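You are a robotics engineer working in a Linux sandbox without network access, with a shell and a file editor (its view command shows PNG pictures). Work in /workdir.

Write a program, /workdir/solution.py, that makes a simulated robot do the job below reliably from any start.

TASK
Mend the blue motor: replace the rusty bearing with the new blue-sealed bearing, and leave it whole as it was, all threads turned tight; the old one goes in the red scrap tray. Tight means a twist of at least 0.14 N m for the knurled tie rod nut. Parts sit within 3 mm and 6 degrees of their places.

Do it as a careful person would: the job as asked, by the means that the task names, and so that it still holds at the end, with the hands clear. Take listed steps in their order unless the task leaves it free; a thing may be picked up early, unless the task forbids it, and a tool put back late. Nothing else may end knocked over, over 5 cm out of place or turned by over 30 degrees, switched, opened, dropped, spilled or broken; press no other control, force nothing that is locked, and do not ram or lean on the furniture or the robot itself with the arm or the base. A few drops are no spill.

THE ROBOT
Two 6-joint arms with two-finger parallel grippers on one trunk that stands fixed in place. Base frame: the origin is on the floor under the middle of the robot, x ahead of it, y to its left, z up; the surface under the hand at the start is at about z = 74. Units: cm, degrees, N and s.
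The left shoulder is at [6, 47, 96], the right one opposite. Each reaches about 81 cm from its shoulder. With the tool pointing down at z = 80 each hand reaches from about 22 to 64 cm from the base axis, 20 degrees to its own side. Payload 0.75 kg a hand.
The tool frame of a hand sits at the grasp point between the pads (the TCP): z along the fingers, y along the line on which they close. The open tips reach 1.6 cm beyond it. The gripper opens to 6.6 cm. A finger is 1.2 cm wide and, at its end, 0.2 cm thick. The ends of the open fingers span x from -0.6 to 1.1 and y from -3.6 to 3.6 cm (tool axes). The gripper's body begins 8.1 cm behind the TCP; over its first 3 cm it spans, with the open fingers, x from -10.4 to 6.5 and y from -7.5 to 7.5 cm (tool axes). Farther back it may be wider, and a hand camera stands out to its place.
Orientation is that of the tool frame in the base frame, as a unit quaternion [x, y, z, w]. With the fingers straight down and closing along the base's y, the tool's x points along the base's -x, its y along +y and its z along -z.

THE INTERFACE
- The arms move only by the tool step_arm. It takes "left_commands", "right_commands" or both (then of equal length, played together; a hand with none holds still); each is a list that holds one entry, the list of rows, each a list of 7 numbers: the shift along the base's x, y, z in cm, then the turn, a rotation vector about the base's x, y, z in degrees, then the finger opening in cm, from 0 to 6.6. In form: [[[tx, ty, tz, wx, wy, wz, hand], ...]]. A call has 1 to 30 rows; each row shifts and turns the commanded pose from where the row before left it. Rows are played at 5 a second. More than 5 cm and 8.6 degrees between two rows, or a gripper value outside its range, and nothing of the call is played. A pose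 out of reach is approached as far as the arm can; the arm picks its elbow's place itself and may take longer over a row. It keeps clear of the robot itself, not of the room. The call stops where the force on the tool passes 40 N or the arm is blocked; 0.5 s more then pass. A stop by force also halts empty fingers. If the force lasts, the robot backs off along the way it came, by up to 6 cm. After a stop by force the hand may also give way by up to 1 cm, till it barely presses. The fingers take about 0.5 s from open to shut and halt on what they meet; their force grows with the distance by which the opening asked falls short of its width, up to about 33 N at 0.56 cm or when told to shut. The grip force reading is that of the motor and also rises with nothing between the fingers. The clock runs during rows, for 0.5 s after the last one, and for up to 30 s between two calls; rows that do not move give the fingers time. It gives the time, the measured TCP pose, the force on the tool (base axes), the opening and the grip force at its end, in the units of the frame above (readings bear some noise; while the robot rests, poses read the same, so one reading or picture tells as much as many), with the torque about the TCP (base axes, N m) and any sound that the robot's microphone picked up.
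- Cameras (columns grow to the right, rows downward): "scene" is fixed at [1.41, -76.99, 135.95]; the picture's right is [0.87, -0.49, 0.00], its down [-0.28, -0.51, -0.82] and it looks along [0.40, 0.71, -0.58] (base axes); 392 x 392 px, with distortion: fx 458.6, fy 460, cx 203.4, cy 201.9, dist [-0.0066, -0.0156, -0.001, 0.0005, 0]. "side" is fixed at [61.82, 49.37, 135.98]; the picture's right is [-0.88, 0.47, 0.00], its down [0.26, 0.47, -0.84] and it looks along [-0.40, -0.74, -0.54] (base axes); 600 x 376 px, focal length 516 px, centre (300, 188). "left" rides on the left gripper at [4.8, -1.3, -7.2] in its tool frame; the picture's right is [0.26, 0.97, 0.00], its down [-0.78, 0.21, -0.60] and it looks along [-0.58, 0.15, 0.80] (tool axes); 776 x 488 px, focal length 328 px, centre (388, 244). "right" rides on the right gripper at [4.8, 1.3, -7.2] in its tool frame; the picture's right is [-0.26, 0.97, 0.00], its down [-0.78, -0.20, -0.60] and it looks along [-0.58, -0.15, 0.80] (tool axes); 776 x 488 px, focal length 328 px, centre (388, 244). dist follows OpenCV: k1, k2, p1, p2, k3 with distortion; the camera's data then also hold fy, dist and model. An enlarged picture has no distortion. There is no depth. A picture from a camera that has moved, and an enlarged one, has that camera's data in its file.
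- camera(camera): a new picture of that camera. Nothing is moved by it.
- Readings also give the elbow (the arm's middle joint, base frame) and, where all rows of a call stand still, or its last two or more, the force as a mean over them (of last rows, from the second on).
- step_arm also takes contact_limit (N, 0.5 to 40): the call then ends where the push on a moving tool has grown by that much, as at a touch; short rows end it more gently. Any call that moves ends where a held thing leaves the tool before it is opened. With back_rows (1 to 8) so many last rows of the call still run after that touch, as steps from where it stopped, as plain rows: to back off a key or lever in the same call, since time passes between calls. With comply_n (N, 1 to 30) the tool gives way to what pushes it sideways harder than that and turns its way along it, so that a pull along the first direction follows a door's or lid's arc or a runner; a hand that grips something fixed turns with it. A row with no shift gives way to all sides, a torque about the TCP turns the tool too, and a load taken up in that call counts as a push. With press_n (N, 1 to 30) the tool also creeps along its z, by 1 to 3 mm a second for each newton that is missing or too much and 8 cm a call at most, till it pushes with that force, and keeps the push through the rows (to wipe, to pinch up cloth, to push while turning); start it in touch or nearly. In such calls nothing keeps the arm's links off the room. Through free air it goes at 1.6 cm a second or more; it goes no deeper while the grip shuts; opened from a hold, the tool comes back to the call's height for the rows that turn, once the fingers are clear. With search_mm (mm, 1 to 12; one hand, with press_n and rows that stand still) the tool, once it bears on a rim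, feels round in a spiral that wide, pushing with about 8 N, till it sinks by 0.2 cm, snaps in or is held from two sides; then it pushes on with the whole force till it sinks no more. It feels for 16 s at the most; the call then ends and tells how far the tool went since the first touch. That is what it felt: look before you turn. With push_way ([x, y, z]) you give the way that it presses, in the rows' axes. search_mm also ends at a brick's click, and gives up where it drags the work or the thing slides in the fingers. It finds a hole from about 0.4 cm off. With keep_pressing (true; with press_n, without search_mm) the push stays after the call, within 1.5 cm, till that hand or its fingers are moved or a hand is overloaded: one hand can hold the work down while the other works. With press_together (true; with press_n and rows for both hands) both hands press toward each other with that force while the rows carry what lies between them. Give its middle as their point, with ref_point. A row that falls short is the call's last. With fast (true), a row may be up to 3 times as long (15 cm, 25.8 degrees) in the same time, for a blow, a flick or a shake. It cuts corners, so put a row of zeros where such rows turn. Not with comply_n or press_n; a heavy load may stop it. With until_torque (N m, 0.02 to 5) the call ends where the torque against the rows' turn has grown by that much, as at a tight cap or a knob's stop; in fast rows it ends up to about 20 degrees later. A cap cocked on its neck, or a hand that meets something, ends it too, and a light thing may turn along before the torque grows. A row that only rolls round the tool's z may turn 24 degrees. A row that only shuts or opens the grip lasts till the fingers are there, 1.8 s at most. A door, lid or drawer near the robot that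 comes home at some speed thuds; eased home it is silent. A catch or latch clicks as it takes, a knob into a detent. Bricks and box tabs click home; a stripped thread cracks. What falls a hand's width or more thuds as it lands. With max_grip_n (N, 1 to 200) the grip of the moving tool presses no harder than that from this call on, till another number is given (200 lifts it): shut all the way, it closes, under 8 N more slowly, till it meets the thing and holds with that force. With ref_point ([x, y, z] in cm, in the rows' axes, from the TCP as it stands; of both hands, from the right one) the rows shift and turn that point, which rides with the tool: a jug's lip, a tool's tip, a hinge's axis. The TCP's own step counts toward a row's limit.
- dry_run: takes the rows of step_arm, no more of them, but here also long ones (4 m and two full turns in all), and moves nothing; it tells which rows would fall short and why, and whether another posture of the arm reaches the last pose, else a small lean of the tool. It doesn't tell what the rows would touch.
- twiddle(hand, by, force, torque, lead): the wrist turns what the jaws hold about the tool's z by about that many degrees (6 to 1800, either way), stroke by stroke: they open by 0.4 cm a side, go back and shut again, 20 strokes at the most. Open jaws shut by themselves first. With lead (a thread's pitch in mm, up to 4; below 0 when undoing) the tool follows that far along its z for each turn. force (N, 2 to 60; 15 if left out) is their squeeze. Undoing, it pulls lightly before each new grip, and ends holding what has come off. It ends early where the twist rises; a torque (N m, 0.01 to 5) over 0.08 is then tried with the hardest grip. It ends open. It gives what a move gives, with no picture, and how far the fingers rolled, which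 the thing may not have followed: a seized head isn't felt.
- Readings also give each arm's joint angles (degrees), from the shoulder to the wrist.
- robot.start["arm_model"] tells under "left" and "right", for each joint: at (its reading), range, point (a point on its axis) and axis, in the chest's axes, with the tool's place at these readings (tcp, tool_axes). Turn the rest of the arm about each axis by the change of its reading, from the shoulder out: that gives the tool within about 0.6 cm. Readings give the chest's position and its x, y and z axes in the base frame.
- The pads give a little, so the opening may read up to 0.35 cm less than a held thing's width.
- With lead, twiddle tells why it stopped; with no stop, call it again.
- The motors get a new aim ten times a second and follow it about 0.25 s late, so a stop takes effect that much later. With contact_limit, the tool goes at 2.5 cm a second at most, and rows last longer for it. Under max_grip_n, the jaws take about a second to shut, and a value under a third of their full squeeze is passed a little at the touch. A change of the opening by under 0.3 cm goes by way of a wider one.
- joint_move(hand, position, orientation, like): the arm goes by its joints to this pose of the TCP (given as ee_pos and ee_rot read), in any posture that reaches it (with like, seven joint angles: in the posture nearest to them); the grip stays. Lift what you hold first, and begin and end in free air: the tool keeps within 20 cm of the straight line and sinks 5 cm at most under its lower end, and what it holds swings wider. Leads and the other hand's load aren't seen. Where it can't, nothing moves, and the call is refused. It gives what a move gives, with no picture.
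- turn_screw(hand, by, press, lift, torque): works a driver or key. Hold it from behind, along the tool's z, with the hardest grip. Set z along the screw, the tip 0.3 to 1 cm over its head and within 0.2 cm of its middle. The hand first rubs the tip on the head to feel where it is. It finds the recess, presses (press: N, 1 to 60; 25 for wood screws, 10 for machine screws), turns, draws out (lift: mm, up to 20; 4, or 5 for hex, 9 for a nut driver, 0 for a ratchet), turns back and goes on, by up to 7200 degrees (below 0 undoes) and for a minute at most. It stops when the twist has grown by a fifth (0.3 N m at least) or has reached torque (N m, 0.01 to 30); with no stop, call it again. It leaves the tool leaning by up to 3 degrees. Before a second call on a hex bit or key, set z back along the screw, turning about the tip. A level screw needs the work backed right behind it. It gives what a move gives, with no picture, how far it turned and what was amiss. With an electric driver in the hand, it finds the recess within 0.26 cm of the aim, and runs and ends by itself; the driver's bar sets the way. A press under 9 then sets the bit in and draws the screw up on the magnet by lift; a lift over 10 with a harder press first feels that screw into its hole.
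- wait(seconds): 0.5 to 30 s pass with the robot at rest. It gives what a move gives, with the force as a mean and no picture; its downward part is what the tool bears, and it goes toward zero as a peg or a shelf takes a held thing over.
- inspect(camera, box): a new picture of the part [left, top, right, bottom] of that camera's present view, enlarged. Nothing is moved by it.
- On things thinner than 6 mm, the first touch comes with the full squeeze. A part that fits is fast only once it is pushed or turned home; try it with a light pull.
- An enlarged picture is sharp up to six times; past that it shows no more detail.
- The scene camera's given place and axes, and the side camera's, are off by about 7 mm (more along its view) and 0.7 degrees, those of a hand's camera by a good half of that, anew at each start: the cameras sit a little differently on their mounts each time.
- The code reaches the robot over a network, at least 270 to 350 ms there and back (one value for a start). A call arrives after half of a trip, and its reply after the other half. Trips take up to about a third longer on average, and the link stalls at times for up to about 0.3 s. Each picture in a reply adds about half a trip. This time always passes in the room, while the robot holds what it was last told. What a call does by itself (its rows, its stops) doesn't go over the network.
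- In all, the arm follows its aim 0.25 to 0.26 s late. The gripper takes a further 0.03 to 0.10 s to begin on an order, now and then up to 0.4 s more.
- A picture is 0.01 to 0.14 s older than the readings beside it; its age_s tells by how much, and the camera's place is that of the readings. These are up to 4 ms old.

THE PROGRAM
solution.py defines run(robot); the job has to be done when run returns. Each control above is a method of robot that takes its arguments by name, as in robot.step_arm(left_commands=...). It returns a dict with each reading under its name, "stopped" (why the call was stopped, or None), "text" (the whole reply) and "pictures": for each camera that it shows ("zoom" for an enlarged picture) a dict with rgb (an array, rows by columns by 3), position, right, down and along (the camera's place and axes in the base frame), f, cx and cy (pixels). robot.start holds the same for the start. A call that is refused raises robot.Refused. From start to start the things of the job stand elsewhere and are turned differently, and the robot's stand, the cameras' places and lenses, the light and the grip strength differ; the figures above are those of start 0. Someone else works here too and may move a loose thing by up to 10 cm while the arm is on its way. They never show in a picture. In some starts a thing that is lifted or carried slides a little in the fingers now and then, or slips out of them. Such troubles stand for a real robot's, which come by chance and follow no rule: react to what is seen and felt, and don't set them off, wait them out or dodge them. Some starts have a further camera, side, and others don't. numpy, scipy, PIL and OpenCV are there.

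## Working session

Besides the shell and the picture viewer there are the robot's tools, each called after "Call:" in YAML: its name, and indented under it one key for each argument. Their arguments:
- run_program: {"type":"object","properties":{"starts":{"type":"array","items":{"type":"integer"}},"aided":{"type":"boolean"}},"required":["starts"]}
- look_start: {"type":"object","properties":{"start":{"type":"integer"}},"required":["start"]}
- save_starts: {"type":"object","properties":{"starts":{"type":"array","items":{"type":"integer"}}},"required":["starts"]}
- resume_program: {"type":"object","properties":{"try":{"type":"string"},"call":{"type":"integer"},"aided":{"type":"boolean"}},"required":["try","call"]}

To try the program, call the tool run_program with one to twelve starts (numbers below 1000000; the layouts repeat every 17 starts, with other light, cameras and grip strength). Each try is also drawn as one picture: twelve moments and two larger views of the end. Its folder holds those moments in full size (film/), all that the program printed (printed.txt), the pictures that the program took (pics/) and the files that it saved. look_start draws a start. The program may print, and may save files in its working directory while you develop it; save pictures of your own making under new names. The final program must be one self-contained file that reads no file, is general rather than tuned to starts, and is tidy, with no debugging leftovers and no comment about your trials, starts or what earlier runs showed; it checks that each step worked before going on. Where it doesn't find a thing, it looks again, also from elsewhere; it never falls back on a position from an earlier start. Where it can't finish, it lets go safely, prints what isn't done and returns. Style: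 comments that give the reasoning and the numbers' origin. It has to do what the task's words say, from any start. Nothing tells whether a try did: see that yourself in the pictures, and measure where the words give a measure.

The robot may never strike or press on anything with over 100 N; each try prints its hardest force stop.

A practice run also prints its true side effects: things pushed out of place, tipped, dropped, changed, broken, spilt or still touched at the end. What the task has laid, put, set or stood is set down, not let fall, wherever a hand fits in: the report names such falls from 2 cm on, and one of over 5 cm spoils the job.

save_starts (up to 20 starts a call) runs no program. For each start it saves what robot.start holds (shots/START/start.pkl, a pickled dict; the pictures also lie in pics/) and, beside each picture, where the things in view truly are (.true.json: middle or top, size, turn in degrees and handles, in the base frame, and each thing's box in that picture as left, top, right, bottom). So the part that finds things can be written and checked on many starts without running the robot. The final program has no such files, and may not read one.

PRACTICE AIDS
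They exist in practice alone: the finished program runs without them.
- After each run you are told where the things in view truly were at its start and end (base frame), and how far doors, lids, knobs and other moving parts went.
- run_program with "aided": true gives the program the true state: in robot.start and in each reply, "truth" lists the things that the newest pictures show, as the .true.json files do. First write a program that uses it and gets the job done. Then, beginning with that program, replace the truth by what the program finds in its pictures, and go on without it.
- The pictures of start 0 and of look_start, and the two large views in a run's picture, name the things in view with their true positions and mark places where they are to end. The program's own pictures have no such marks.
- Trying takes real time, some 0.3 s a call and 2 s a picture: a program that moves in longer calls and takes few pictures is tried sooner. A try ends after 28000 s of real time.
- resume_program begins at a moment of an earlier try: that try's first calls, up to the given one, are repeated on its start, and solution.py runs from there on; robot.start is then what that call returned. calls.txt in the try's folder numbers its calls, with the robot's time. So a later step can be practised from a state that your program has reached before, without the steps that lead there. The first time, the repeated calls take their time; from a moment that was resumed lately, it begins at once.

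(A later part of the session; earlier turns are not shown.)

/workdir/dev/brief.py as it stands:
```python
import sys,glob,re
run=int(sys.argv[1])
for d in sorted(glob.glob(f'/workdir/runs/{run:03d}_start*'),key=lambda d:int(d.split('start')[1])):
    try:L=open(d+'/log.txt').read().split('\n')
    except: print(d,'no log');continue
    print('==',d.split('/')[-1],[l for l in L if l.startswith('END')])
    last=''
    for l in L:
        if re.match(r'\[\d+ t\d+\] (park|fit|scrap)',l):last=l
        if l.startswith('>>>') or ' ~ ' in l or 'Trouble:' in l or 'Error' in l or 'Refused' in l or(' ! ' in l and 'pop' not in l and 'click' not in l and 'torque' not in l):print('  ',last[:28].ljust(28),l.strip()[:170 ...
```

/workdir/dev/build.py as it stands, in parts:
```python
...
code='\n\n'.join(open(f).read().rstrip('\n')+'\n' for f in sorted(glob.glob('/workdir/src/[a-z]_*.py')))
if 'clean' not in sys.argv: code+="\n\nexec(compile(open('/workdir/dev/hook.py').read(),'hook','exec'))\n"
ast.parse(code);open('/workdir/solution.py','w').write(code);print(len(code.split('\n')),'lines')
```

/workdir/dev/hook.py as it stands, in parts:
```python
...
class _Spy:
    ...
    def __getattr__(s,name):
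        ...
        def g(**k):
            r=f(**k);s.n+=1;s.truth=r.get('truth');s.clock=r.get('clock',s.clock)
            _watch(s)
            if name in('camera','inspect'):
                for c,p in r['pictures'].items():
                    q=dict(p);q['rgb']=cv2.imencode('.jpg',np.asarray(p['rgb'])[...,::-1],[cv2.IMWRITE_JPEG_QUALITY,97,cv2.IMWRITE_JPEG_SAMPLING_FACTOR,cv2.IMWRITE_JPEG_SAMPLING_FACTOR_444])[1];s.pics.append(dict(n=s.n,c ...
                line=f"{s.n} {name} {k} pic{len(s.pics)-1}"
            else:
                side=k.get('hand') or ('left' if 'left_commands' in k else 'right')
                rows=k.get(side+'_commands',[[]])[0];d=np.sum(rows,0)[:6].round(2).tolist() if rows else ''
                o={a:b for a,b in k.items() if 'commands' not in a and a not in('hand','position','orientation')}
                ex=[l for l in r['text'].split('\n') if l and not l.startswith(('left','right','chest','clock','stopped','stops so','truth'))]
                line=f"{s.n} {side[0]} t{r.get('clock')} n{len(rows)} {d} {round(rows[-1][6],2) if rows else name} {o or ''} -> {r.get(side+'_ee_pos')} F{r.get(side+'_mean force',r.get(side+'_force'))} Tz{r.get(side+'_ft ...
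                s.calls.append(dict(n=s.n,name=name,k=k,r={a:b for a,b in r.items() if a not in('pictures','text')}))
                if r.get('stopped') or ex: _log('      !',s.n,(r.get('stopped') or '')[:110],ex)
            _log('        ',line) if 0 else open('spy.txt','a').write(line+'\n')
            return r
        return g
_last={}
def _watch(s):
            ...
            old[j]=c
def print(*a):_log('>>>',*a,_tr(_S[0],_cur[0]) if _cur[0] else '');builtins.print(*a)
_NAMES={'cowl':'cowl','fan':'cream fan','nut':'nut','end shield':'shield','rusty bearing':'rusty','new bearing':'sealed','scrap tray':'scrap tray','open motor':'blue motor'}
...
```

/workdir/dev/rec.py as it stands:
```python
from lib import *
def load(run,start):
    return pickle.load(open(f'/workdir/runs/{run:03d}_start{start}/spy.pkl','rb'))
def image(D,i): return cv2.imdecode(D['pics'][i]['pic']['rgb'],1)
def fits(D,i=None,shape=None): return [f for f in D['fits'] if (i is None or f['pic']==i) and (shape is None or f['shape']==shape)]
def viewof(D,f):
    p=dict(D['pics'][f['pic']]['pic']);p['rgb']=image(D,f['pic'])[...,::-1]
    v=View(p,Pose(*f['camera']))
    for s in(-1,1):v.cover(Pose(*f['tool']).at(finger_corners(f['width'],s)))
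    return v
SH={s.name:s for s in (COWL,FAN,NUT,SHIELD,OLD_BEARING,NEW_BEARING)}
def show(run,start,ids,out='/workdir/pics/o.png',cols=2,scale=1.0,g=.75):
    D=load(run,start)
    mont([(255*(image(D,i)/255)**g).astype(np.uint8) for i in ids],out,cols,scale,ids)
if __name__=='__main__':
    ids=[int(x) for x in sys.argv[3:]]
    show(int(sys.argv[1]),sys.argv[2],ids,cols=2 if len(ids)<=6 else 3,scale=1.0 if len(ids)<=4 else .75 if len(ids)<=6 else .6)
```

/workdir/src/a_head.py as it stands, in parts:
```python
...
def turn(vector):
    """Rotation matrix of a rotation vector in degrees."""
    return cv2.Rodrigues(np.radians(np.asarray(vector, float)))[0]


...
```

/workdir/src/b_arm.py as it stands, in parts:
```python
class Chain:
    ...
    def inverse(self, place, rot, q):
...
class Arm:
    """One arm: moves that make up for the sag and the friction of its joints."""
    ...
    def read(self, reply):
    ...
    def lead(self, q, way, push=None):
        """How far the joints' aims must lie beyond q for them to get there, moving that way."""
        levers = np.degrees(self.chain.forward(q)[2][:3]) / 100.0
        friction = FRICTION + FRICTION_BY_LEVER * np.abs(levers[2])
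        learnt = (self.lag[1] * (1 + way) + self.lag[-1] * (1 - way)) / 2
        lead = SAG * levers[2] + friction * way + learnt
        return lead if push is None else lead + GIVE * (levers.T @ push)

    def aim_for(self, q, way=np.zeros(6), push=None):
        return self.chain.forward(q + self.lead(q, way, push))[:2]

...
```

```bash
cd /workdir && python3 - <<'E'
s=open('dev/hook.py').read()
a=s.index('_last={}');b=s.index('def print(*a)')
s=s[:a]+s[b:];s=s.replace("            _watch(s)\n","")
open('dev/hook.py','w').write(s)
E
for d in runs/021_*; do grep -v ' ~ ' $d/log.txt > /tmp/l; cp /tmp/l $d/log.txt; done
python3 dev/brief.py 21 | cut -c1-175 | grep -v "nowhere to be seen" | sed 's/; the commanded pose is now the measured one//; s/stopped in row/row/' | uniq -f3 | head -70; sed -n '/fit \[nut/,$p' runs/021_start0/log.txt | cut -c1-200 | head -50
```

```text
== 021_start0 ['END t 1034.0 calls 512 pics 50 cpu 33']
   [255 t567] fit [nut]         ! 319 row 6 (right hand): the held thing left the tool []
   [369 t785] fit [nut]         >>> nut: the nut is 0.33 cm off its seat T[37.0, 4.5, 86.0] y-102.0 t0
   [457 t933] fit [nut]         >>> nut: the left arm stays 1.0 cm off its aim T[37.0, 4.5, 86.0] y-102.0 t0
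   [464 t945] fit [nut]         >>> nut: the fingers lost the nut T[37.0, 4.5, 86.0] y-102.0 t0
   [483 t981] fit [nut]         >>> nut: the left arm stays 1.1 cm off its aim T[37.0, 4.5, 86.0] y-102.0 t0
   [501 t1014] fit [nut]        >>> nut: the left arm stays 1.1 cm off its aim T[37.0, 4.5, 86.0] y-102.0 t0
   [509 t1029] fit [nut]        >>> nut: the left arm stays 1.2 cm off its aim T[37.0, 4.5, 86.0] y-102.0 t0
   [509 t1029] fit [nut]        <run_path>.Trouble: giving up at the nut
== 021_start1 ['END t 551.2 calls 270 pics 31 cpu 27']
   [51 t102] park [nut]         ! 90  ['heard: thud']
   [51 t102] park [nut]         ! 91 row 1 (left hand): the held thing left the tool []
   [51 t102] park [nut]         >>> nut: the left arm was stopped: row 1 (left hand): the held thing left the tool T[42.
   [93 t214] park [nut]         ! 145 row 5 (left hand): the held thing left the tool []
   [93 t214] park [nut]         >>> nut: the left arm was stopped: row 5 (left hand): the held thing left the tool T[42.
   [147 t343] park [end shield] >>> end shield: the fingers shut to 1.2 cm, not on the end shield T[41.9, 15.0, 85.0] y-90.0 t0
   [185 t412] scrap [rusty bear >>> rusty bearing: the fingers shut to 1.2 cm, not on the rusty bearing T[42.0, 15.0, 84.9] y-89.0 t0
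   [202 t442] scrap [rusty bear >>> rusty bearing: the fingers shut to 1.1 cm, not on the rusty bearing T[42.0, 15.0, 84.9] y-89.0 t0
   [230 t487] scrap [rusty bear >>> rusty bearing: the fingers shut to 1.2 cm, not on the rusty bearing T[42.0, 15.0, 84.9] y-89.0 t0
   [258 t532] scrap [rusty bear <run_path>.Trouble: giving up at the rusty bearing
== 021_start2 ['END t 1320.9 calls 689 pics 72 cpu 38']
   [306 t645] fit [nut]         ! 372 row 6 (left hand): the force on the tool passed its limit at 40 N (the readings are from after the  []
   [421 t862] fit [nut]         ! 522 row 7 (left hand): the force on the tool passed its limit at 40 N (the readings are from after the  []
   [570 t1134] fit [fan]        >>> fan: the left arm stays 1.4 cm off its aim T[37.8, 14.3, 115.1] y-92.0 t4
   [570 t1134] fit [fan]        >>> fan: the left arm stays 1.7 cm off its aim T[33.9, 31.4, 75.9] y-58.0 t3
   [570 t1134] fit [fan]        >>> fan: the left arm stays 1.5 cm off its aim T[33.7, 31.7, 75.9] y-58.0 t2
   [570 t1134] fit [fan]        >>> fan: the left arm stays 1.5 cm off its aim T[33.8, 31.7, 75.9] y-57.0 t2
   [570 t1134] fit [fan]        >>> fan: the left arm stays 1.3 cm off its aim T[33.7, 31.8, 76.1] y-57.0 t2
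   [570 t1134] fit [fan]        >>> fan: the left arm stays 1.4 cm off its aim T[33.7, 31.7, 75.9] y-57.0 t2
   [570 t1134] fit [fan]        <run_path>.Trouble: giving up at the fan
== 021_start3 ['END t 958.5 calls 444 pics 98 cpu 55']
   [150 t358] park [end shield] ! 165 row 12 (left hand): the held thing left the tool []
   [150 t358] park [end shield] >>> end shield: the left arm was stopped: row 12 (left hand): the held thing left the tool; the commanded pose is now the measured o
   [406 t888] scrap [rusty bear <run_path>.Trouble: giving up at the rusty bearing
== 021_start4 ['END t 1628.2 calls 984 pics 185 cpu 56']
   [318 t672] fit [nut]         >>> nut: the left arm stays 1.2 cm off its aim T[46.6, 6.0, 114.5] y-29.0 t28
   [436 t845] fit [nut]         >>> nut: the left arm doesn't reach there T[46.5, 5.7, 122.4] y-26.0 t43
   [594 t1068] fit [nut]        >>> nut: the left arm stays 1.0 cm off its aim T[47.0, 6.0, 113.6] y-29.0 t27
   [698 t1218] fit [nut]        >>> nut: the left arm doesn't reach there T[46.8, 6.0, 120.8] y-25.0 t40
   [802 t1369] fit [nut]        >>> nut: the left arm stays 1.0 cm off its aim T[47.1, 5.6, 103.2] y-27.0 t13
   [866 t1466] fit [nut]        >>> nut: the left arm doesn't reach there T[46.5, 6.1, 121.1] y-20.0 t40
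   [866 t1466] fit [nut]        <run_path>.Trouble: giving up at the nut
== 021_start5 ['END t 1036.9 calls 496 pics 99 cpu 45']
   [255 t566] fit [nut]         >>> nut: the left arm stays 1.1 cm off its aim T[37.0, 5.5, 86.1] y88.0 t0
   [458 t964] fit [nut]         <run_path>.Trouble: giving up at the nut
== 021_start6 ['END t 1167.4 calls 550 pics 101 cpu 49']
   [274 t604] fit [nut]         >>> nut: the left arm stays 1.3 cm off its aim T[42.0, 5.5, 85.6] y-3.0 t0
   [512 t1093] fit [nut]        <run_path>.Trouble: giving up at the nut
== 021_start7 ['END t 866.9 calls 420 pics 93 cpu 47']
   [382 t797] scrap [rusty bear <run_path>.Trouble: giving up at the rusty bearing
== 021_start9 ['END t 346.9 calls 153 pics 20 cpu 21']
   [98 t229] park [nut]         ! 127 row 6 (left hand): the held thing left the tool []
   [98 t229] park [nut]         >>> nut: the left arm was stopped: row 6 (left hand): the held thing left the tool T[47.
   [129 t307] park [nut]        >>> nut: the left arm stays 1.0 cm off its aim T[47.0, 5.5, 86.0] y-109.0 t0
   [135 t318] park [nut]        >>> nut: the left arm stays 6.9 cm off its aim T[47.0, 5.5, 86.0] y-109.0 t0
   [140 t324] park [nut]        >>> nut: the left arm stays 6.5 cm off its aim T[47.0, 5.5, 86.0] y-109.0 t0
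   [145 t332] park [nut]        ! 148 row 7 (left hand): the force on the tool passed its limit at 52 N (the readings are from after the  []
   [145 t332] park [nut]        >>> nut: the left arm was stopped: row 7 (left hand): the force on the tool passed its limit at 52 N (the readings are from after th
   [150 t342] park [nut]        >>> nut: the left arm stays 1.4 cm off its aim T[47.0, 5.5, 86.0] y-109.0 t0
   [150 t342] park [nut]        <run_path>.Trouble: giving up at the nut
== 021_start10 ['END t 1414.4 calls 768 pics 116 cpu 52']
   [224 t500] fit [end shield]  >>> end shield: the end shield doesn't go on T[42.7, 4.4, 90.1] y-90.0 t1
   [427 t799] fit [end shield]  >>> end shield: the end shield doesn't go on T[42.7, 4.2, 96.0] y-90.0 t0
   [633 t1137] fit [end shield] >>> end shield: the left arm stays 3.8 cm off its aim T[23.4, 12.8, 75.0] y-72.0 t0
   [643 t1159] fit [end shield] >>> end shield: the left arm stays 1.2 cm off its aim T[42.0, 4.8, 98.2] y88.0 t1
   [696 t1246] fit [end shield] >>> end shield: the left arm stays 1.2 cm off its aim T[42.1, 4.9, 99.3] y88.0 t1
   [761 t1406] fit [end shield] >>> end shield: the left arm stays 1.6 cm off its aim T[23.7, 12.3, 75.0] y-159.0 t0
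   [761 t1406] fit [end shield] <run_path>.Trouble: giving up at the end shield
== 021_start12 ['END t 1120.0 calls 573 pics 109 cpu 48']
   [332 t661] fit [nut]         >>> nut: the left arm stays 1.0 cm off its aim T[42.0, 0.5, 86.1] y149.0 t0
[255 t567] fit [nut]
    [259 t578] examine nut -> True [ 49.22 -20.06  74.02] y165.0 t0.0 q0.94 slant[ 0.9  -0.55  0.  ] T[49.2, -19.7, 75.0] y-59.0 t0 pic33 fits[0.94, 0.93]
    [261 t581] examine nut -> True [ 49.23 -20.07  74.12] y165.0 t0.0 q0.93 slant[ 0.67 -0.92  0.01] T[49.2, -19.7, 75.0] y-59.0 t0 pic34 fits[0.92, 0.93]
  [263 t586] approach nut -> True roll 43 lean 0.2 stretch 51.4 miss [-0.07 -0.1  -0.06]
  [265 t590] insert [right]
    [269 t598] measure_hold nut -> [37.24 -4.69 87.17] y-131.8 t1.1 q0.98 inhand[-0.04 -0.02  2.35] turn[ 0.57  0.29 -0.  ] T[37.0, -4.3, 88.2] y4.0 t1 pic35
    [281 t615] sink nut -> 0.49 F[ 1.  1. 12.] T[37.0, -4.5, 86.1] y4.0 t0
    [282 t615] measure_hold nut -> [37.2  -4.88 85.1 ] y-132.0 t0.5 q0.95 inhand[-0.04 -0.03  2.35] turn[ 0.39 -0.14 -0.01] T[37.0, -4.5, 86.1] y4.0 t0 pic36
  [282 t615] screw_on [right,nut]
      ! 319 stopped in row 6 (right hand): the held thing left the tool; the commanded pose is now the measured one []
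  [368 t785] release nut -> None F[ 1.  0. -5.] T[37.0, -4.5, 85.6] y-63.0 t0
  [369 t785] examine nut -> True [37.2  -4.85 84.58] y-87.0 t0.0 q0.91 slant[ 1.73 -0.32 -0.  ] T[37.0, -4.5, 85.6] y-63.0 t0 pic37 fits[0.9, 0.91]
[369 t785] fit [nut]
    [373 t796] examine nut -> True [41.02 27.84 73.93] y150.0 t0.0 q0.98 slant[ 0.82 -0.34  0.  ] T[41.0, 27.9, 75.0] y-78.0 t0 pic38 fits[0.98, 0.98]
    [375 t798] examine nut -> True [40.99 27.87 74.05] y150.0 t0.0 q0.98 slant[ 1.15  0.48 -0.01] T[41.0, 27.9, 75.0] y-78.0 t0 pic39 fits[0.98, 0.97]
  [376 t801] approach nut -> True roll -1 lean 0.2 stretch 39.7 miss [-0.06 -0.07 -0.09]
  [378 t806] insert [left]
    [382 t814] measure_hold nut -> [37.09  4.42 87.19] y-146.9 t1.4 q0.89 inhand[-0.01  0.02  2.26] turn[0.04 1.14 0.  ] T[37.2, 4.5, 88.2] y-15.0 t1 pic40
    [393 t830] sink nut -> 0.49 F[-1.  1.  9.] T[37.0, 4.5, 86.1] y-15.0 t0
    [394 t830] measure_hold nut -> [36.88  4.39 85.13] y-147.1 t1.2 q0.86 inhand[0.01 0.01 2.27] turn[ 0.65  0.82 -0.01] T[37.0, 4.5, 86.1] y-15.0 t0 pic41
  [394 t830] screw_on [left,nut]
      ! 404 stopped in row 10 (left hand): the torque grew by the amount asked; the commanded pose is now the measured one []
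  [454 t928] release nut -> None F[ 2. -2. -4.] T[37.0, 4.5, 86.0] y-102.0 t0
  [455 t928] examine nut -> True [36.82  4.26 84.95] y-87.0 t0.0 q0.95 slant[ 0.4  -0.39  0.  ] T[37.0, 4.5, 86.0] y-102.0 t0 pic42 fits[0.95, 0.95]
>>> nut: the nut is 0.33 cm off its seat T[37.0, 4.5, 86.0] y-102.0 t0
[455 t928] let_go [left,nut]
[457 t933] fit [nut]
    [459 t935] examine nut -> True [36.83  4.3  84.99] y-87.0 t0.0 q0.96 slant[ 0.36 -0.35  0.  ] T[37.0, 4.5, 86.0] y-102.0 t0 pic43 fits[0.95, 0.96]
>>> nut: the left arm stays 1.0 cm off its aim T[37.0, 4.5, 86.0] y-102.0 t0
[462 t941] let_go [left,nut]
[464 t945] fit [nut]
    [466 t947] examine nut -> True [36.8   4.29 85.02] y-87.0 t0.0 q0.98 slant[ 0.31 -0.32  0.  ] T[37.0, 4.5, 86.0] y-102.0 t0 pic44 fits[0.98, 0.98]
    [471 t954] examine nut -> True [36.78  4.38 85.03] y-87.0 t0.0 q0.96 slant[ 0.26 -0.28  0.  ] T[37.0, 4.5, 86.0] y-102.0 t0 pic45 fits[0.96, 0.95]
  [475 t963] approach nut -> True roll 87 lean 0.7 stretch 54.3 miss [ 0.38 -0.13  1.17]
  [475 t963] unscrew [left,nut]
>>> nut: the fingers lost the nut T[37.0, 4.5, 86.0] y-102.0 t0
[481 t977] let_go [left,nut]
[483 t981] fit [nut]
    [485 t985] examine nut -> True [36.79  4.29 85.  ] y-87.0 t0.0 q0.97 slant[ 0.2  -0.24  0.  ] T[37.0, 4.5, 86.0] y-102.0 t0 pic46 fits[0.97, 0.97]
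    [490 t992] examine nut -> True [36.82  4.34 85.02] y-87.0 t0.0 q0.96 slant[ 0.15 -0.21  0.  ] T[37.0, 4.5, 86.0] y-102.0 t0 pic47 fits[0.96, 0.96]
  [494 t1000] approach nut -> True roll 87 lean 0.7 stretch 54.5 miss [ 0.19 -0.25  1.26]
  [494 t1000] unscrew [left,nut]
>>> nut: the left arm stays 1.1 cm off its aim T[37.0, 4.5, 86.0] y-102.0 t0
[499 t1010] let_go [left,nut]
[501 t1014] fit [nut]
    [504 t1020] examine nut -> True [36.78  4.29 84.97] y-87.0 t0.0 q0.96 slant[ 0.1  -0.18  0.  ] T[37.0, 4.5, 86.0] y-102.0 t0 pic48 fits[0.96, 0.96]
>>> nut: the left arm stays 1.1 cm off its aim T[37.0, 4.5, 86.0] y-102.0 t0
[507 t1025] let_go [left,nut]
[509 t1029] fit [nut]
    [511 t1031] examine nut -> True [36.79  4.27 85.  ] y-87.0 t0.0 q0.99 slant[ 0.06 -0.15  0.  ] T[37.0, 4.5, 86.0] y-102.0 t0 pic49 fits[0.99, 0.99]
```

```bash
cd /workdir && sed -n '395,432p' runs/021_start0/spy.txt | sed 's/; the commanded pose is now the measured one//' | cut -c1-215; sed -n '454,462p' runs/021_start0/spy.txt | cut -c1-200
```

```text
395 l t833.0 n6 [0.16, -0.14, 1.33, -2.2, 0.79, 56.92] 3.17  -> [36.87, 4.32, 87.41] F[4.5, -5.7, 0.0] Tz0.03 w3.18 g0.0   T[37.0, 4.5, 86.1] y-15.0 t0
396 l t834.5 n3 [0.01, 0.24, 0.64, -1.04, 0.68, -0.01] 3.17  -> [36.71, 4.55, 87.49] F[7.9, -11.5, -0.9] Tz0.0 w3.18 g0.1   T[37.0, 4.5, 86.1] y-15.0 t0
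397 l t836.0 n3 [0.09, -0.12, -1.19, 1.05, 0.18, -0.07] 3.17  -> [36.79, 4.49, 87.51] F[-4.6, 6.3, 0.8] Tz0.03 w3.18 g0.1   T[37.0, 4.5, 86.1] y-15.0 t0
398 l t838.0 n5 [-0.1, -0.04, 0.63, -0.77, -0.14, -0.03] 0.0  -> [36.87, 4.48, 87.57] F[-3.62, 5.25, 0.26] Tz0.03 w2.07 g32.6   T[37.0, 4.5, 86.2] y-13.0 t0
399 l t842.8 n13 [-0.03, 0.18, -0.53, 1.7, -6.71, -287.93] 0.0 {'until_torque': 0.12} -> [36.79, 4.44, 87.49] F[0.9, -2.3, 4.1] Tz0.0 w2.07 g32.6   T[37.0, 4.5, 86.1] y60.0 t0
400 l t847.0 n15 [0.03, -0.23, 0.51, -4.11, 8.34, 287.92] 3.17  -> [36.89, 4.2, 87.8] F[3.7, -6.4, 1.4] Tz0.01 w3.19 g0.0   T[37.0, 4.5, 86.1] y60.0 t0
401 l t848.4 n3 [0.03, 0.37, -1.08, 0.97, 0.88, 0.2] 3.17  -> [36.96, 4.37, 87.51] F[-0.5, -0.5, 1.7] Tz0.0 w3.19 g0.1   T[37.0, 4.5, 86.1] y60.0 t0
402 l t849.9 n3 [-0.2, -0.3, 1.46, -1.21, -0.89, -0.37] 3.17  -> [36.87, 4.49, 87.43] F[6.7, -10.6, -0.9] Tz0.01 w3.19 g0.1   T[37.0, 4.5, 86.1] y60.0 t0
403 l t852.0 n5 [0.21, 0.01, -0.5, 0.26, 0.25, 0.09] 0.0  -> [36.88, 4.49, 87.45] F[-2.4, 3.33, 0.13] Tz0.02 w2.05 g33.4   T[37.0, 4.5, 86.1] y60.0 t0
404 l t855.6 n13 [-0.1, 0.19, -0.57, 0.59, -5.31, -287.8] 0.0 {'until_torque': 0.12} -> [36.89, 4.34, 87.42] F[-2.7, 3.9, -0.7] Tz-0.03 w2.05 g32.7 stopped in row 10 (left hand): the torque grew by the amount asked 
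405 l t858.4 n8 [0.2, -0.2, 1.34, -2.36, 2.49, 109.88] 3.17  -> [37.17, 4.16, 88.77] F[-5.6, 7.2, -0.8] Tz0.01 w3.19 g0.1   T[37.0, 4.5, 86.0] y-104.0 t0
406 l t859.8 n3 [-0.04, 0.35, -1.43, 0.82, 0.84, 0.03] 3.17  -> [37.05, 4.21, 88.09] F[-0.2, 1.2, 2.1] Tz0.01 w3.19 g0.1   T[37.0, 4.5, 86.0] y-104.0 t0
407 l t861.4 n3 [0.15, -0.18, 1.38, -1.6, -0.8, 0.08] 3.17  -> [37.03, 4.23, 87.96] F[1.8, -2.6, -1.7] Tz-0.01 w3.19 g0.0   T[37.0, 4.5, 86.0] y-104.0 t0
408 l t862.8 n3 [0.05, -0.0, 0.26, -0.36, 0.02, 0.05] 3.17  -> [37.03, 4.19, 87.94] F[8.0, -11.7, -1.4] Tz0.0 w3.19 g0.0   T[37.0, 4.5, 86.0] y-104.0 t0
409 l t864.3 n3 [0.09, 0.05, 0.08, -0.07, -0.06, 0.0] 3.17  -> [37.15, 4.34, 88.0] F[4.9, -7.6, -1.9] Tz-0.03 w3.19 g0.1   T[37.0, 4.5, 86.0] y-104.0 t0
410 l t866.6 n6 [0.11, -0.18, 0.56, 1.62, -0.43, 0.39] 0.0  -> [37.44, 4.28, 89.23] F[-1.8, 2.64, -1.81] Tz0.0 w0.01 g22.6   T[37.0, 4.5, 86.0] y-102.0 t0
411 l t867.9 n2 [0.0, 0.0, 0.0, 0.0, 0.0, 0.0] 0.0  -> [37.44, 4.27, 89.25] F[-1.14, 2.02, -1.5] Tz0.04 w0.01 g22.9   T[37.0, 4.5, 86.0] y-102.0 t0
412 l t869.2 n2 [0.0, 0.0, 0.0, 0.0, 0.0, 0.0] 0.0  -> [37.44, 4.26, 89.27] F[-1.02, 1.74, -1.53] Tz0.0 w0.01 g22.4   T[37.0, 4.5, 86.0] y-102.0 t0
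413 l t870.5 n2 [0.0, 0.0, 0.0, 0.0, 0.0, 0.0] 0.0  -> [37.41, 4.24, 89.26] F[-0.76, 1.21, -1.38] Tz0.0 w0.01 g23.1   T[37.0, 4.5, 86.0] y-102.0 t0
414 l t871.8 n2 [0.0, 0.0, 0.0, 0.02, -0.02, -1.0] 0.0  -> [37.45, 4.22, 89.39] F[-4.0, 6.1, -1.9] Tz-0.01 w0.01 g22.5   T[37.0, 4.5, 86.0] y-102.0 t0
415 l t873.0 n2 [0.0, 0.0, 0.0, 0.02, -0.02, -1.0] 0.0  -> [37.46, 4.21, 89.4] F[2.4, 0.0, 0.0] Tz0.06 w0.01 g22.7   T[37.0, 4.5, 86.0] y-102.0 t0
416 l t874.3 n2 [0.0, 0.0, 0.0, 0.02, -0.02, -1.0] 0.0  -> [37.45, 4.21, 89.41] F[0.5, -0.3, -1.3] Tz-0.01 w0.01 g23.0   T[37.0, 4.5, 86.0] y-102.0 t0
417 l t875.6 n2 [0.0, 0.0, 0.0, 0.02, -0.02, -1.0] 0.0  -> [37.45, 4.2, 89.42] F[0.0, -1.1, -0.1] Tz0.0 w0.01 g22.7   T[37.0, 4.5, 86.0] y-102.0 t0
418 l t876.9 n2 [0.0, 0.0, 0.0, 0.02, -0.02, -1.0] 0.0  -> [37.45, 4.2, 89.42] F[1.9, -1.4, 0.2] Tz0.07 w0.01 g23.0   T[37.0, 4.5, 86.0] y-102.0 t0
419 l t878.1 n2 [0.0, 0.0, 0.0, 0.02, -0.02, -1.0] 0.0  -> [37.45, 4.2, 89.43] F[-4.0, 5.4, -1.8] Tz0.03 w0.01 g22.6   T[37.0, 4.5, 86.0] y-102.0 t0
420 l t879.4 n2 [0.0, 0.0, 0.0, 0.04, -0.05, -2.0] 0.0  -> [37.45, 4.19, 89.44] F[1.7, -2.1, -0.8] Tz0.04 w0.01 g22.8   T[37.0, 4.5, 86.0] y-102.0 t0
421 l t880.7 n2 [0.0, 0.0, 0.0, 0.04, -0.05, -2.0] 0.0  -> [37.42, 4.17, 89.45] F[1.5, -1.8, 0.5] Tz0.01 w0.01 g23.1   T[37.0, 4.5, 86.0] y-102.0 t0
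422 l t882.0 n2 [0.0, 0.0, 0.0, 0.05, -0.07, -3.0] 0.0  -> [37.42, 4.16, 89.46] F[-2.6, 3.9, -0.7] Tz0.03 w0.01 g23.1   T[37.0, 4.5, 86.0] y-102.0 t0
423 l t883.2 n2 [0.0, 0.0, 0.0, 0.05, -0.07, -3.0] 0.0  -> [37.43, 4.15, 89.47] F[-1.4, 1.0, -0.6] Tz0.04 w0.01 g23.0   T[37.0, 4.5, 86.0] y-102.0 t0
424 l t884.5 n2 [0.0, 0.0, 0.0, 0.07, -0.1, -4.0] 0.0  -> [37.43, 4.12, 89.48] F[-0.7, 1.3, -1.0] Tz0.03 w0.01 g22.4   T[37.0, 4.5, 86.0] y-102.0 t0
425 l t885.8 n2 [0.0, 0.0, 0.0, 0.09, -0.12, -5.0] 0.0  -> [37.49, 4.06, 89.37] F[1.9, -3.5, 0.5] Tz0.03 w0.01 g23.2   T[37.0, 4.5, 86.0] y-102.0 t0
426 l t887.1 n2 [0.0, 0.0, 0.0, 0.09, -0.12, -5.0] 0.0  -> [37.52, 4.01, 89.34] F[4.6, -6.2, 1.2] Tz0.01 w0.01 g22.4   T[37.0, 4.5, 86.0] y-102.0 t0
427 l t888.5 n2 [0.0, 0.0, 0.0, 0.09, -0.12, -5.0] 0.0  -> [37.53, 4.04, 89.35] F[3.9, -6.1, 1.2] Tz0.06 w0.01 g22.6   T[37.0, 4.5, 86.0] y-102.0 t0
428 l t889.7 n2 [0.0, 0.0, 0.0, 0.09, -0.12, -5.0] 0.0  -> [37.44, 4.04, 89.2] F[5.5, -7.8, 0.3] Tz-0.01 w0.01 g22.9   T[37.0, 4.5, 86.0] y-102.0 t0
429 l t891.9 n5 [0.27, -0.28, 1.22, -1.59, -0.13, 39.82] 3.17  -> [37.77, 4.02, 90.43] F[-2.2, 3.8, -2.2] Tz0.04 w3.2 g0.0   T[37.0, 4.5, 86.0] y-102.0 t0
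430 l t893.8 n5 [-0.48, 0.67, -3.39, -0.15, 2.64, -0.19] 3.17  -> [37.31, 4.37, 88.1] F[-0.7, 0.0, 2.8] Tz0.0 w3.2 g0.0   T[37.0, 4.5, 86.0] y-102.0 t0
431 l t895.3 n3 [-0.21, -0.32, 0.84, -0.73, -0.55, -0.39] 3.17  -> [37.24, 4.32, 88.06] F[4.8, -6.5, 0.1] Tz0.0 w3.2 g0.1   T[37.0, 4.5, 86.0] y-102.0 t0
432 l t896.8 n3 [0.0, -0.0, 0.0, 0.0, 0.0, 0.0] 3.17  -> [37.06, 4.27, 88.07] F[3.8, -3.4, 0.3] Tz0.02 w3.2 g0.0   T[37.0, 4.5, 86.0] y-102.0 t0
454 l t928.0 n6 [0.26, -0.0, 4.62, -0.34, -1.45, 0.15] 3.27  -> [38.23, 4.13, 93.96] F[1.8, -2.0, -3.7] Tz0.01 w3.32 g0.1   T[37.0, 4.5, 86.0] y-102.0 t0
455 inspect {'camera': 'left', 'box': [327, 42, 494, 147]} pic42
456 l t930.5 n4 [0.3, 0.03, 0.16, 0.82, -0.38, 0.57] 3.27  -> [38.5, 4.08, 95.1] F[-2.95, 4.5, -3.18] Tz0.0 w3.32 g0.1   T[37.0, 4.5, 86.0] y-102.0 t0
457 l t932.8 n7 [0.23, 0.01, 4.58, 0.87, -0.58, -0.39] 3.27  -> [38.78, 3.96, 100.52] F[-7.5, 11.7, -3.9] Tz-0.01 w3.32 g0.0   T[37.0, 4.5, 86.0] y-102.0 t0
458 l t935.2 n8 [-1.43, 0.3, -5.2, -5.02, 5.11, 36.12] 3.27  -> [37.22, 4.09, 94.06] F[8.0, -12.2, 0.8] Tz-0.04 w3.32 g0.1   T[37.0, 4.5, 86.0] y-102.0 t0
459 inspect {'camera': 'left', 'box': [308, 66, 508, 192]} pic43
460 l t937.9 n5 [-0.02, 0.08, -5.02, 1.55, 1.03, -0.73] 3.27  -> [37.27, 4.24, 90.62] F[0.8, -0.9, 3.4] Tz0.02 w3.32 g0.0   T[37.0, 4.5, 86.0] y-102.0 t0
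461 l t939.4 n3 [0.12, -0.12, 1.71, -1.49, -1.11, 0.02] 3.27  -> [37.22, 4.25, 90.9] F[0.7, -2.5, -2.4] Tz-0.04 w3.32 g0.1   T[37.0, 4.5, 86.0] y-102.0 t0
462 l t940.9 n3 [-0.29, -0.22, 0.05, -0.04, -0.03, -0.4] 3.27  -> [37.24, 4.14, 91.11] F[5.8, -8.3, -0.5] Tz-0.05 w3.32 g0.0   T[37.0, 4.5, 86.0] y-102.0 t0
```

```bash
cd /workdir && cat > dev/s.sh <<'E'
#!/bin/bash
# s.sh run start from to
sed -n "$3,$4p" /workdir/runs/$(printf %03d $1)_start$2/spy.txt | sed 's/; the commanded pose is now the measured one//; s/stopped in //; s/{.until_torque.: /{ut/' | sed -E 's/, /,/g; s/ +/ /g' | cut -c1-${5:-200}
E
chmod +x dev/s.sh; dev/s.sh 21 0 312 345; echo; dev/s.sh 21 2 366 396
```

```text
312 r t699.0 n16 [0.11,-0.06,-0.07,-3.44,2.79,288.14] 3.17 -> [37.32,-4.91,87.05] F[4.6,5.9,0.5] Tz-0.02 w3.11 g0.1 T[37.0,-4.5,85.7] y153.0 t0
313 r t700.5 n3 [-0.32,0.11,-0.14,0.02,0.33,0.48] 3.17 -> [37.09,-4.96,86.82] F[6.0,7.8,-0.7] Tz-0.02 w3.11 g0.0 T[37.0,-4.5,85.7] y153.0 t0
314 r t702.6 n5 [0.28,-0.03,0.07,0.01,-0.51,-0.63] 0.0 -> [37.06,-4.93,86.82] F[2.62,4.01,0.1] Tz0.04 w2.07 g33.3 T[37.0,-4.5,85.7] y154.0 t0
315 r t706.0 n13 [-0.03,0.03,0.0,4.55,-1.96,-287.96] 0.0 {ut0.12} -> [37.03,-4.23,86.8] F[7.7,9.3,-4.8] Tz0.58 w1.89 g32.7 T[37.0,-4.5,85.6] y-55.0 t0
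316 r t710.1 n15 [-0.03,0.71,0.01,-7.93,-5.04,288.63] 3.17 -> [37.75,-4.64,86.9] F[7.7,6.1,1.1] Tz-0.1 w3.17 g0.0 T[37.0,-4.5,85.6] y-54.0 t0
317 r t711.6 n3 [-0.09,-0.51,0.28,-0.92,1.24,-0.14] 3.17 -> [37.21,-4.79,86.99] F[-0.4,-0.1,-3.0] Tz-0.01 w3.22 g0.0 T[37.0,-4.5,85.6] y-54.0 t0
318 r t713.7 n5 [0.24,-0.08,-0.12,0.23,-0.21,-0.74] 0.0 -> [37.23,-4.85,86.97] F[3.02,4.13,0.49] Tz0.11 w2.07 g32.9 T[37.0,-4.5,85.6] y-54.0 t0
319 r t716.0 n13 [0.02,-0.06,-0.02,4.54,-0.06,-287.97] 0.0 {ut0.12} -> [38.38,-6.24,86.95] F[2.6,2.8,0.3] Tz0.02 w0.01 g25.5 row 6 (right hand): the held thing left the tool T[37.0,-4.5,85.6] y-55.0 t
320 r t718.1 n5 [0.26,0.35,1.46,1.01,-0.44,28.82] 3.17 -> [38.33,-6.04,87.27] F[0.8,1.5,-2.3] Tz0.04 w3.2 g0.0 T[37.0,-4.5,85.6] y-55.0 t0
321 r t719.6 n3 [-1.33,1.65,-0.61,0.72,0.16,2.49] 3.17 -> [37.18,-4.54,87.53] F[-4.2,-5.2,-1.7] Tz-0.02 w3.2 g0.0 T[37.0,-4.5,85.6] y-55.0 t0
322 r t721.1 n3 [-0.05,-0.46,-0.49,-0.99,0.48,-0.83] 3.17 -> [37.18,-4.54,87.54] F[1.5,2.4,1.4] Tz0.03 w3.2 g0.0 T[37.0,-4.5,85.6] y-55.0 t0
323 r t722.6 n3 [-0.07,-0.14,-0.35,-0.44,0.23,0.33] 3.17 -> [37.15,-4.59,87.52] F[-0.6,-0.7,2.1] Tz-0.03 w3.2 g0.0 T[37.0,-4.5,85.6] y-55.0 t0
324 r t724.1 n3 [-0.01,-0.06,-0.27,-0.14,-0.01,0.03] 3.17 -> [37.13,-4.63,87.35] F[1.6,1.1,2.5] Tz-0.01 w3.2 g0.1 T[37.0,-4.5,85.6] y-55.0 t0
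325 r t726.4 n6 [0.08,0.39,1.62,1.6,-0.56,0.09] 0.0 -> [37.03,-4.81,87.3] F[-3.24,-4.21,-1.87] Tz0.01 w2.05 g32.9 T[37.0,-4.5,85.6] y-55.0 t0
326 r t727.7 n2 [0.0,0.0,0.0,0.0,0.0,0.0] 0.0 -> [37.03,-4.81,87.3] F[-2.8,-4.1,-1.98] Tz0.02 w2.05 g32.9 T[37.0,-4.5,85.6] y-55.0 t0
327 r t729.0 n2 [0.0,0.0,0.0,0.0,0.0,0.0] 0.0 -> [37.03,-4.81,87.3] F[-2.96,-3.87,-2.27] Tz-0.02 w2.05 g32.7 T[37.0,-4.5,85.6] y-55.0 t0
328 r t730.3 n2 [0.0,0.0,0.0,0.0,0.0,0.0] 0.0 -> [37.03,-4.81,87.3] F[-3.14,-3.82,-1.87] Tz0.03 w2.05 g33.2 T[37.0,-4.5,85.6] y-55.0 t0
329 r t731.6 n2 [0.0,0.0,0.0,0.01,-0.01,-1.0] 0.0 -> [37.02,-4.81,87.3] F[-6.9,-10.6,-6.9] Tz0.16 w2.05 g32.7 T[37.0,-4.5,85.6] y-55.0 t0
330 r t732.8 n2 [0.0,0.0,0.0,0.01,-0.01,-1.0] 0.0 -> [37.03,-4.81,87.3] F[1.1,0.9,0.0] Tz0.26 w2.05 g32.9 T[37.0,-4.5,85.6] y-55.0 t0
331 r t734.2 n2 [0.0,0.0,0.0,0.01,-0.01,-1.0] 0.0 -> [37.03,-4.81,87.3] F[1.5,0.6,0.6] Tz0.33 w2.05 g32.8 T[37.0,-4.5,85.6] y-56.0 t0
332 r t735.4 n2 [0.0,0.0,0.0,0.01,-0.01,-1.0] 0.0 -> [37.03,-4.81,87.3] F[1.1,0.0,0.5] Tz0.33 w2.05 g32.6 T[37.0,-4.5,85.6] y-56.0 t0
333 r t736.7 n2 [0.0,0.0,0.0,0.01,-0.01,-1.0] 0.0 -> [37.03,-4.81,87.31] F[0.4,0.2,-0.2] Tz0.36 w2.07 g33.0 T[37.0,-4.5,85.6] y-56.0 t0
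334 r t738.0 n2 [0.0,0.0,0.0,0.01,-0.01,-1.0] 0.0 -> [37.04,-4.81,87.31] F[2.1,1.7,0.0] Tz0.28 w2.07 g33.1 T[37.0,-4.5,85.6] y-57.0 t0
335 r t739.3 n2 [0.0,0.0,0.0,0.01,-0.02,-2.0] 0.0 -> [37.03,-4.8,87.33] F[-6.2,-8.4,-4.2] Tz0.25 w2.07 g32.9 T[37.0,-4.5,85.6] y-57.0 t0
336 r t740.6 n2 [0.0,0.0,0.0,0.01,-0.02,-2.0] 0.0 -> [37.07,-4.81,87.33] F[1.6,1.0,0.3] Tz0.24 w2.07 g32.9 T[37.0,-4.5,85.6] y-57.0 t0
337 r t741.9 n2 [0.0,0.0,0.0,0.02,-0.03,-3.0] 0.0 -> [37.11,-4.82,87.36] F[5.8,6.9,-0.8] Tz0.19 w2.07 g33.1 T[37.0,-4.5,85.6] y-58.0 t0
338 r t743.1 n2 [0.0,0.0,0.0,0.02,-0.03,-3.0] 0.0 -> [37.08,-4.81,87.37] F[-2.7,-3.7,-3.6] Tz0.19 w2.07 g33.0 T[37.0,-4.5,85.6] y-58.0 t0
339 r t744.4 n2 [0.0,0.0,0.0,0.03,-0.03,-4.0] 0.0 -> [37.09,-4.78,87.37] F[4.7,7.0,0.4] Tz0.06 w2.03 g32.7 T[37.0,-4.5,85.6] y-58.0 t0
340 r t745.7 n2 [0.0,0.0,0.0,0.04,-0.04,-5.0] 0.0 -> [37.06,-4.74,87.37] F[-3.3,-4.5,-3.7] Tz0.27 w2.05 g33.0 T[37.0,-4.5,85.6] y-58.0 t0
341 r t747.0 n2 [0.0,0.0,0.0,0.04,-0.04,-5.0] 0.0 -> [37.07,-4.74,87.38] F[-1.4,-5.4,-1.4] Tz0.33 w2.05 g33.6 T[37.0,-4.5,85.6] y-58.0 t0
342 r t748.2 n2 [0.0,0.0,0.0,0.04,-0.04,-5.0] 0.0 -> [37.08,-4.72,87.4] F[-2.5,-4.9,-3.4] Tz0.37 w2.08 g33.2 T[37.0,-4.5,85.6] y-59.0 t0
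343 r t749.5 n2 [0.0,0.0,0.0,0.04,-0.04,-5.0] 0.0 -> [37.1,-4.73,87.41] F[0.9,-0.1,0.4] Tz0.27 w2.07 g33.2 T[37.0,-4.5,85.6] y-59.0 t0
344 r t751.4 n5 [-0.03,-0.1,0.06,-0.97,0.41,40.01] 3.17 -> [37.03,-4.67,87.52] F[-1.5,-3.1,-3.6] Tz0.0 w3.2 g0.0 T[37.0,-4.5,85.6] y-59.0 t0
345 r t752.9 n3 [-0.03,-0.4,-1.76,-1.09,1.1,-0.02] 3.17 -> [37.17,-4.86,87.2] F[-2.0,-2.1,1.0] Tz0.04 w3.2 g0.0 T[37.0,-4.5,85.6] y-59.0 t0

366 l t779.5 n3 [-0.65,0.06,-0.45,0.5,0.74,-0.69] 3.17 -> [36.97,10.54,86.91] F[3.7,-5.6,0.2] Tz0.02 w3.14 g0.0 T[37.0,10.5,85.7] y137.0 t0
367 l t781.6 n5 [0.09,0.03,0.2,-0.04,0.0,0.23] 0.0 -> [37.08,10.59,86.92] F[5.37,-6.41,-0.2] Tz-0.04 w2.07 g33.0 T[37.0,10.5,85.7] y139.0 t0
368 l t785.2 n13 [0.11,0.05,0.01,16.71,2.97,-287.42] 0.0 {ut0.12} -> [37.47,10.41,86.94] F[4.9,-5.4,-2.0] Tz0.27 w2.01 g32.8 T[37.0,10.5,85.6] y-75.0 t0
369 l t789.2 n15 [0.4,-0.19,0.04,-20.72,0.83,287.5] 3.17 -> [37.46,10.53,86.95] F[-2.9,2.4,-0.8] Tz-0.05 w3.19 g0.1 T[37.0,10.5,85.6] y-76.0 t0
370 l t790.7 n3 [-0.6,0.3,-0.71,1.96,1.09,-0.15] 3.17 -> [37.0,10.66,86.9] F[-1.0,2.4,1.3] Tz0.02 w3.19 g0.0 T[37.0,10.5,85.6] y-76.0 t0
371 l t792.8 n5 [0.12,-0.05,0.63,-0.84,-0.37,0.19] 0.0 -> [37.09,10.68,86.92] F[2.7,-2.94,-0.02] Tz-0.01 w2.07 g33.1 T[37.0,10.5,85.6] y-76.0 t0
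372 l t794.9 n13 [0.09,0.02,0.02,17.05,4.01,-287.55] 0.0 {ut0.12} -> [38.38,10.79,86.95] F[1.0,0.2,0.5] Tz-0.07 w1.86 g32.7 row 6 (left hand): the force on the tool passed its limit at 40 N (the readi
373 l t796.9 n5 [0.23,-0.28,1.23,-3.85,-0.77,29.48] 3.17 -> [38.41,10.91,87.19] F[1.2,-0.6,-4.2] Tz0.02 w3.25 g0.5 T[37.0,10.5,85.6] y-75.0 t0
374 l t798.4 n3 [-1.58,-0.24,-0.76,1.89,2.79,-1.76] 3.17 -> [36.94,10.56,87.22] F[-1.0,1.8,-1.9] Tz-0.03 w3.24 g0.1 T[37.0,10.5,85.6] y-75.0 t0
375 l t799.9 n3 [0.32,0.23,-0.29,0.05,-0.32,-0.01] 3.17 -> [37.05,10.52,87.26] F[-1.0,0.1,1.7] Tz0.03 w3.24 g0.1 T[37.0,10.5,85.6] y-75.0 t0
376 l t801.4 n3 [-0.0,0.02,-0.22,0.11,0.09,-0.09] 3.17 -> [37.12,10.4,87.26] F[1.9,-2.0,2.1] Tz0.01 w3.24 g0.1 T[37.0,10.5,85.6] y-75.0 t0
377 l t802.8 n3 [-0.08,0.14,-0.22,0.43,0.34,-0.07] 3.17 -> [37.18,10.46,87.23] F[1.6,-2.2,1.4] Tz0.04 w3.24 g0.0 T[37.0,10.5,85.6] y-75.0 t0
378 l t805.1 n6 [0.12,-0.42,1.39,-1.33,-1.01,0.94] 0.0 -> [37.13,10.49,87.22] F[-0.69,1.86,-6.81] Tz-0.01 w2.05 g32.7 T[37.0,10.5,85.6] y-75.0 t0
379 l t806.4 n2 [0.0,0.0,0.0,0.0,0.0,0.0] 0.0 -> [37.13,10.49,87.22] F[-0.77,1.58,-6.57] Tz-0.01 w2.05 g33.7 T[37.0,10.5,85.6] y-75.0 t0
380 l t807.6 n2 [0.0,0.0,0.0,0.0,0.0,0.0] 0.0 -> [37.13,10.49,87.22] F[-0.47,1.27,-6.35] Tz-0.01 w2.05 g33.1 T[37.0,10.5,85.6] y-75.0 t0
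381 l t808.9 n2 [0.0,0.0,0.0,0.0,0.0,0.0] 0.0 -> [37.13,10.49,87.22] F[-0.6,1.13,-5.8] Tz0.01 w2.05 g32.7 T[37.0,10.5,85.6] y-75.0 t0
382 l t810.2 n2 [0.0,0.0,0.0,0.06,0.01,-1.0] 0.0 -> [37.11,10.49,87.25] F[-2.5,4.1,-7.9] Tz0.15 w2.05 g32.9 T[37.0,10.5,85.6] y-75.0 t0
383 l t811.4 n2 [0.0,0.0,0.0,0.06,0.01,-1.0] 0.0 -> [37.12,10.49,87.25] F[-2.2,3.8,-6.7] Tz0.24 w2.05 g33.1 T[37.0,10.5,85.6] y-75.0 t0
384 l t812.7 n2 [0.0,0.0,0.0,0.06,0.01,-1.0] 0.0 -> [37.12,10.49,87.25] F[0.2,-0.8,-4.7] Tz0.24 w2.05 g33.0 T[37.0,10.5,85.6] y-75.0 t0
385 l t813.9 n2 [0.0,0.0,0.0,0.06,0.01,-1.0] 0.0 -> [37.12,10.49,87.27] F[-2.6,2.9,-7.4] Tz0.23 w2.04 g33.2 T[37.0,10.5,85.6] y-75.0 t0
386 l t815.2 n2 [0.0,0.0,0.0,0.06,0.01,-1.0] 0.0 -> [37.13,10.49,87.27] F[-2.5,2.5,-7.3] Tz0.26 w2.04 g33.1 T[37.0,10.5,85.6] y-76.0 t0
387 l t816.4 n2 [0.0,0.0,0.0,0.06,0.01,-1.0] 0.0 -> [37.14,10.49,87.28] F[0.3,-1.0,-3.4] Tz0.28 w2.04 g32.3 T[37.0,10.5,85.6] y-76.0 t0
388 l t817.7 n2 [0.0,0.0,0.0,0.12,0.02,-2.0] 0.0 -> [37.14,10.49,87.29] F[0.7,-1.8,-2.6] Tz0.29 w2.04 g32.9 T[37.0,10.5,85.6] y-77.0 t0
389 l t819.0 n2 [0.0,0.0,0.0,0.12,0.02,-2.0] 0.0 -> [37.15,10.49,87.29] F[0.2,-1.7,-2.2] Tz0.25 w2.09 g33.6 T[37.0,10.5,85.6] y-77.0 t0
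390 l t820.2 n2 [0.0,0.0,0.0,0.17,0.03,-2.99] 0.0 -> [37.16,10.5,87.3] F[2.7,-2.2,-1.8] Tz0.23 w2.11 g32.6 T[37.0,10.5,85.6] y-77.0 t0
391 l t821.5 n2 [0.0,0.0,0.0,0.17,0.03,-2.99] 0.0 -> [37.17,10.52,87.3] F[1.4,-1.7,-0.8] Tz0.24 w2.11 g33.0 T[37.0,10.5,85.6] y-78.0 t0
392 l t822.8 n2 [0.0,0.0,0.0,0.23,0.04,-3.99] 0.0 -> [37.17,10.51,87.31] F[1.2,-1.8,-1.4] Tz0.17 w2.11 g33.1 T[37.0,10.5,85.6] y-78.0 t0
393 l t824.0 n2 [0.0,0.0,0.0,0.29,0.05,-4.99] 0.0 -> [37.16,10.5,87.32] F[2.1,-3.4,-0.3] Tz0.11 w2.09 g32.6 T[37.0,10.5,85.6] y-78.0 t0
394 l t825.3 n2 [0.0,0.0,0.0,0.29,0.05,-4.99] 0.0 -> [37.15,10.49,87.33] F[2.1,-1.2,0.2] Tz0.08 w2.04 g33.3 T[37.0,10.5,85.6] y-78.0 t0
395 l t826.7 n2 [0.0,0.0,0.0,0.29,0.05,-4.99] 0.0 -> [37.08,10.49,87.32] F[2.9,-4.5,0.4] Tz0.28 w2.03 g32.6 T[37.0,10.5,85.6] y-78.0 t0
396 l t828.0 n2 [0.0,0.0,0.0,0.29,0.05,-4.99] 0.0 -> [36.99,10.44,87.32] F[1.1,-2.7,0.4] Tz0.31 w2.03 g32.2 T[37.0,10.5,85.6] y-78.0 t0
```

```bash
cd /workdir/dev && cat > stop1.py <<'E'
from rec import *
st0=pickle.load(open('/workdir/shots/0/start.pkl','rb'))
def R(q):return Rotation.from_quat(q).as_matrix()
for st in (0,1,2,3,9):
    D=load(21,st);S=pickle.load(open(f'/workdir/shots/{st}/start.pkl','rb'))
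    for side in('left','right'):
        class Rb:start=S
        arm=Arm(Rb,side);res=[];
        for c in D['calls']:
            k,r=c['k'],c['r']
            if c['name']=='joint_move':
                if k['hand']==side:arm.aim=(np.array(k['position']),R(k['orientation']))
                continue
            if side+'_commands' not in k:continue
            arm.read(r);p,rot=arm.aim
            for row in k[side+'_commands'][0]:p=p+row[:3];rot=turn(row[3:6])@rot
            arm.aim=(p,rot)
            if r.get('stopped'):
                arm.aim=(arm.place,arm.rot);e=arm.chain.inverse(*arm.aim_for(arm.q),arm.q)-arm.q
                res.append((c['n'],r['stopped'][:60],e));continue
            qa=arm.chain.inverse(*arm.aim,arm.q)
            res.append((c['n'],None,qa-arm.q-arm.lead(arm.q,np.zeros(6))))
        for i,(n,s,e) in enumerate(res):
            if s:
                b=np.array([x[2] for x in res[max(0,i-25):i] if not x[1]]);a=[]
                for x in res[i+1:i+26]:
                    if x[1]:break
                    a.append(x[2])
                if len(a)>2:print(st,side,n,s[15:],'\n    before',np.median(b,0),'after',np.median(a,0),'sag',e,len(a))
E
python3 stop1.py
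```

```text
0 left 404 10 (left hand): the torque grew by the amount 
    before [-0.01 -0.06  0.61 -0.17 -0.25 -0.08] after [-0.48 -0.37  2.99  1.34 -2.88 -1.32] sag [-0.   -1.26 -0.38  0.   -0.   -0.  ] 25
0 right 319 6 (right hand): the held thing left the tool; 
    before [ 0.04 -0.02 -0.21  0.03  0.18 -0.01] after [ 0.04  0.36  0.05 -0.22 -0.22  1.35] sag [ 0.   -1.25 -0.37 -0.    0.03  0.  ] 25
1 left 91 1 (left hand): the held thing left the tool;  
    before [ 0.13 -0.1   0.11 -0.04 -0.13  0.07] after [-0.37  0.43  1.01  1.12 -1.06 -0.79] sag [ 0.   -1.09 -0.37 -0.    0.01  0.  ] 25
1 left 145 5 (left hand): the held thing left the tool;  
    before [-0.36  0.17  0.94  1.03 -1.13 -0.71] after [ 0.28 -0.53  3.05 -0.89 -3.8   0.52] sag [ 0.   -1.23 -0.39 -0.    0.    0.  ] 25
2 left 372 6 (left hand): the force on the tool passed i 
    before [ 0.04 -0.04 -0.08 -0.11  0.1   0.25] after [-0.1   0.24  0.31  0.1  -0.53 -2.04] sag [ 0.   -1.17 -0.37 -0.   -0.03  0.  ] 25
2 left 522 7 (left hand): the force on the tool passed i 
    before [-0.5   0.56  1.2   0.63 -1.43 -1.84] after [-0.7   0.69  0.25  0.67 -0.08 -1.1 ] sag [-0.   -1.01 -0.35 -0.   -0.03  0.  ] 25
3 left 165 12 (left hand): the held thing left the tool; 
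    before [-0.08  0.24 -0.25  0.08  0.03 -0.29] after [-0.03  1.89  0.07  0.13  0.08 -0.09] sag [ 0.   -1.42 -0.44  0.   -0.15 -0.  ] 25
9 left 127 6 (left hand): the held thing left the tool;  
    before [ 0.02 -0.02  0.02 -0.02 -0.17 -0.01] after [ 0.41  0.65  2.01 -0.85 -1.17 -0.  ] sag [-0.   -1.4  -0.4  -0.   -0.02 -0.  ] 16
9 left 148 7 (left hand): the force on the tool passed i 
    before [ 0.25 -0.32  0.91 -0.34 -0.62 -0.04] after [ 0.19 -0.92  3.07 -0.25 -0.92  0.07] sag [-0.   -1.2  -0.26 -0.    0.38 -0.  ] 4
```

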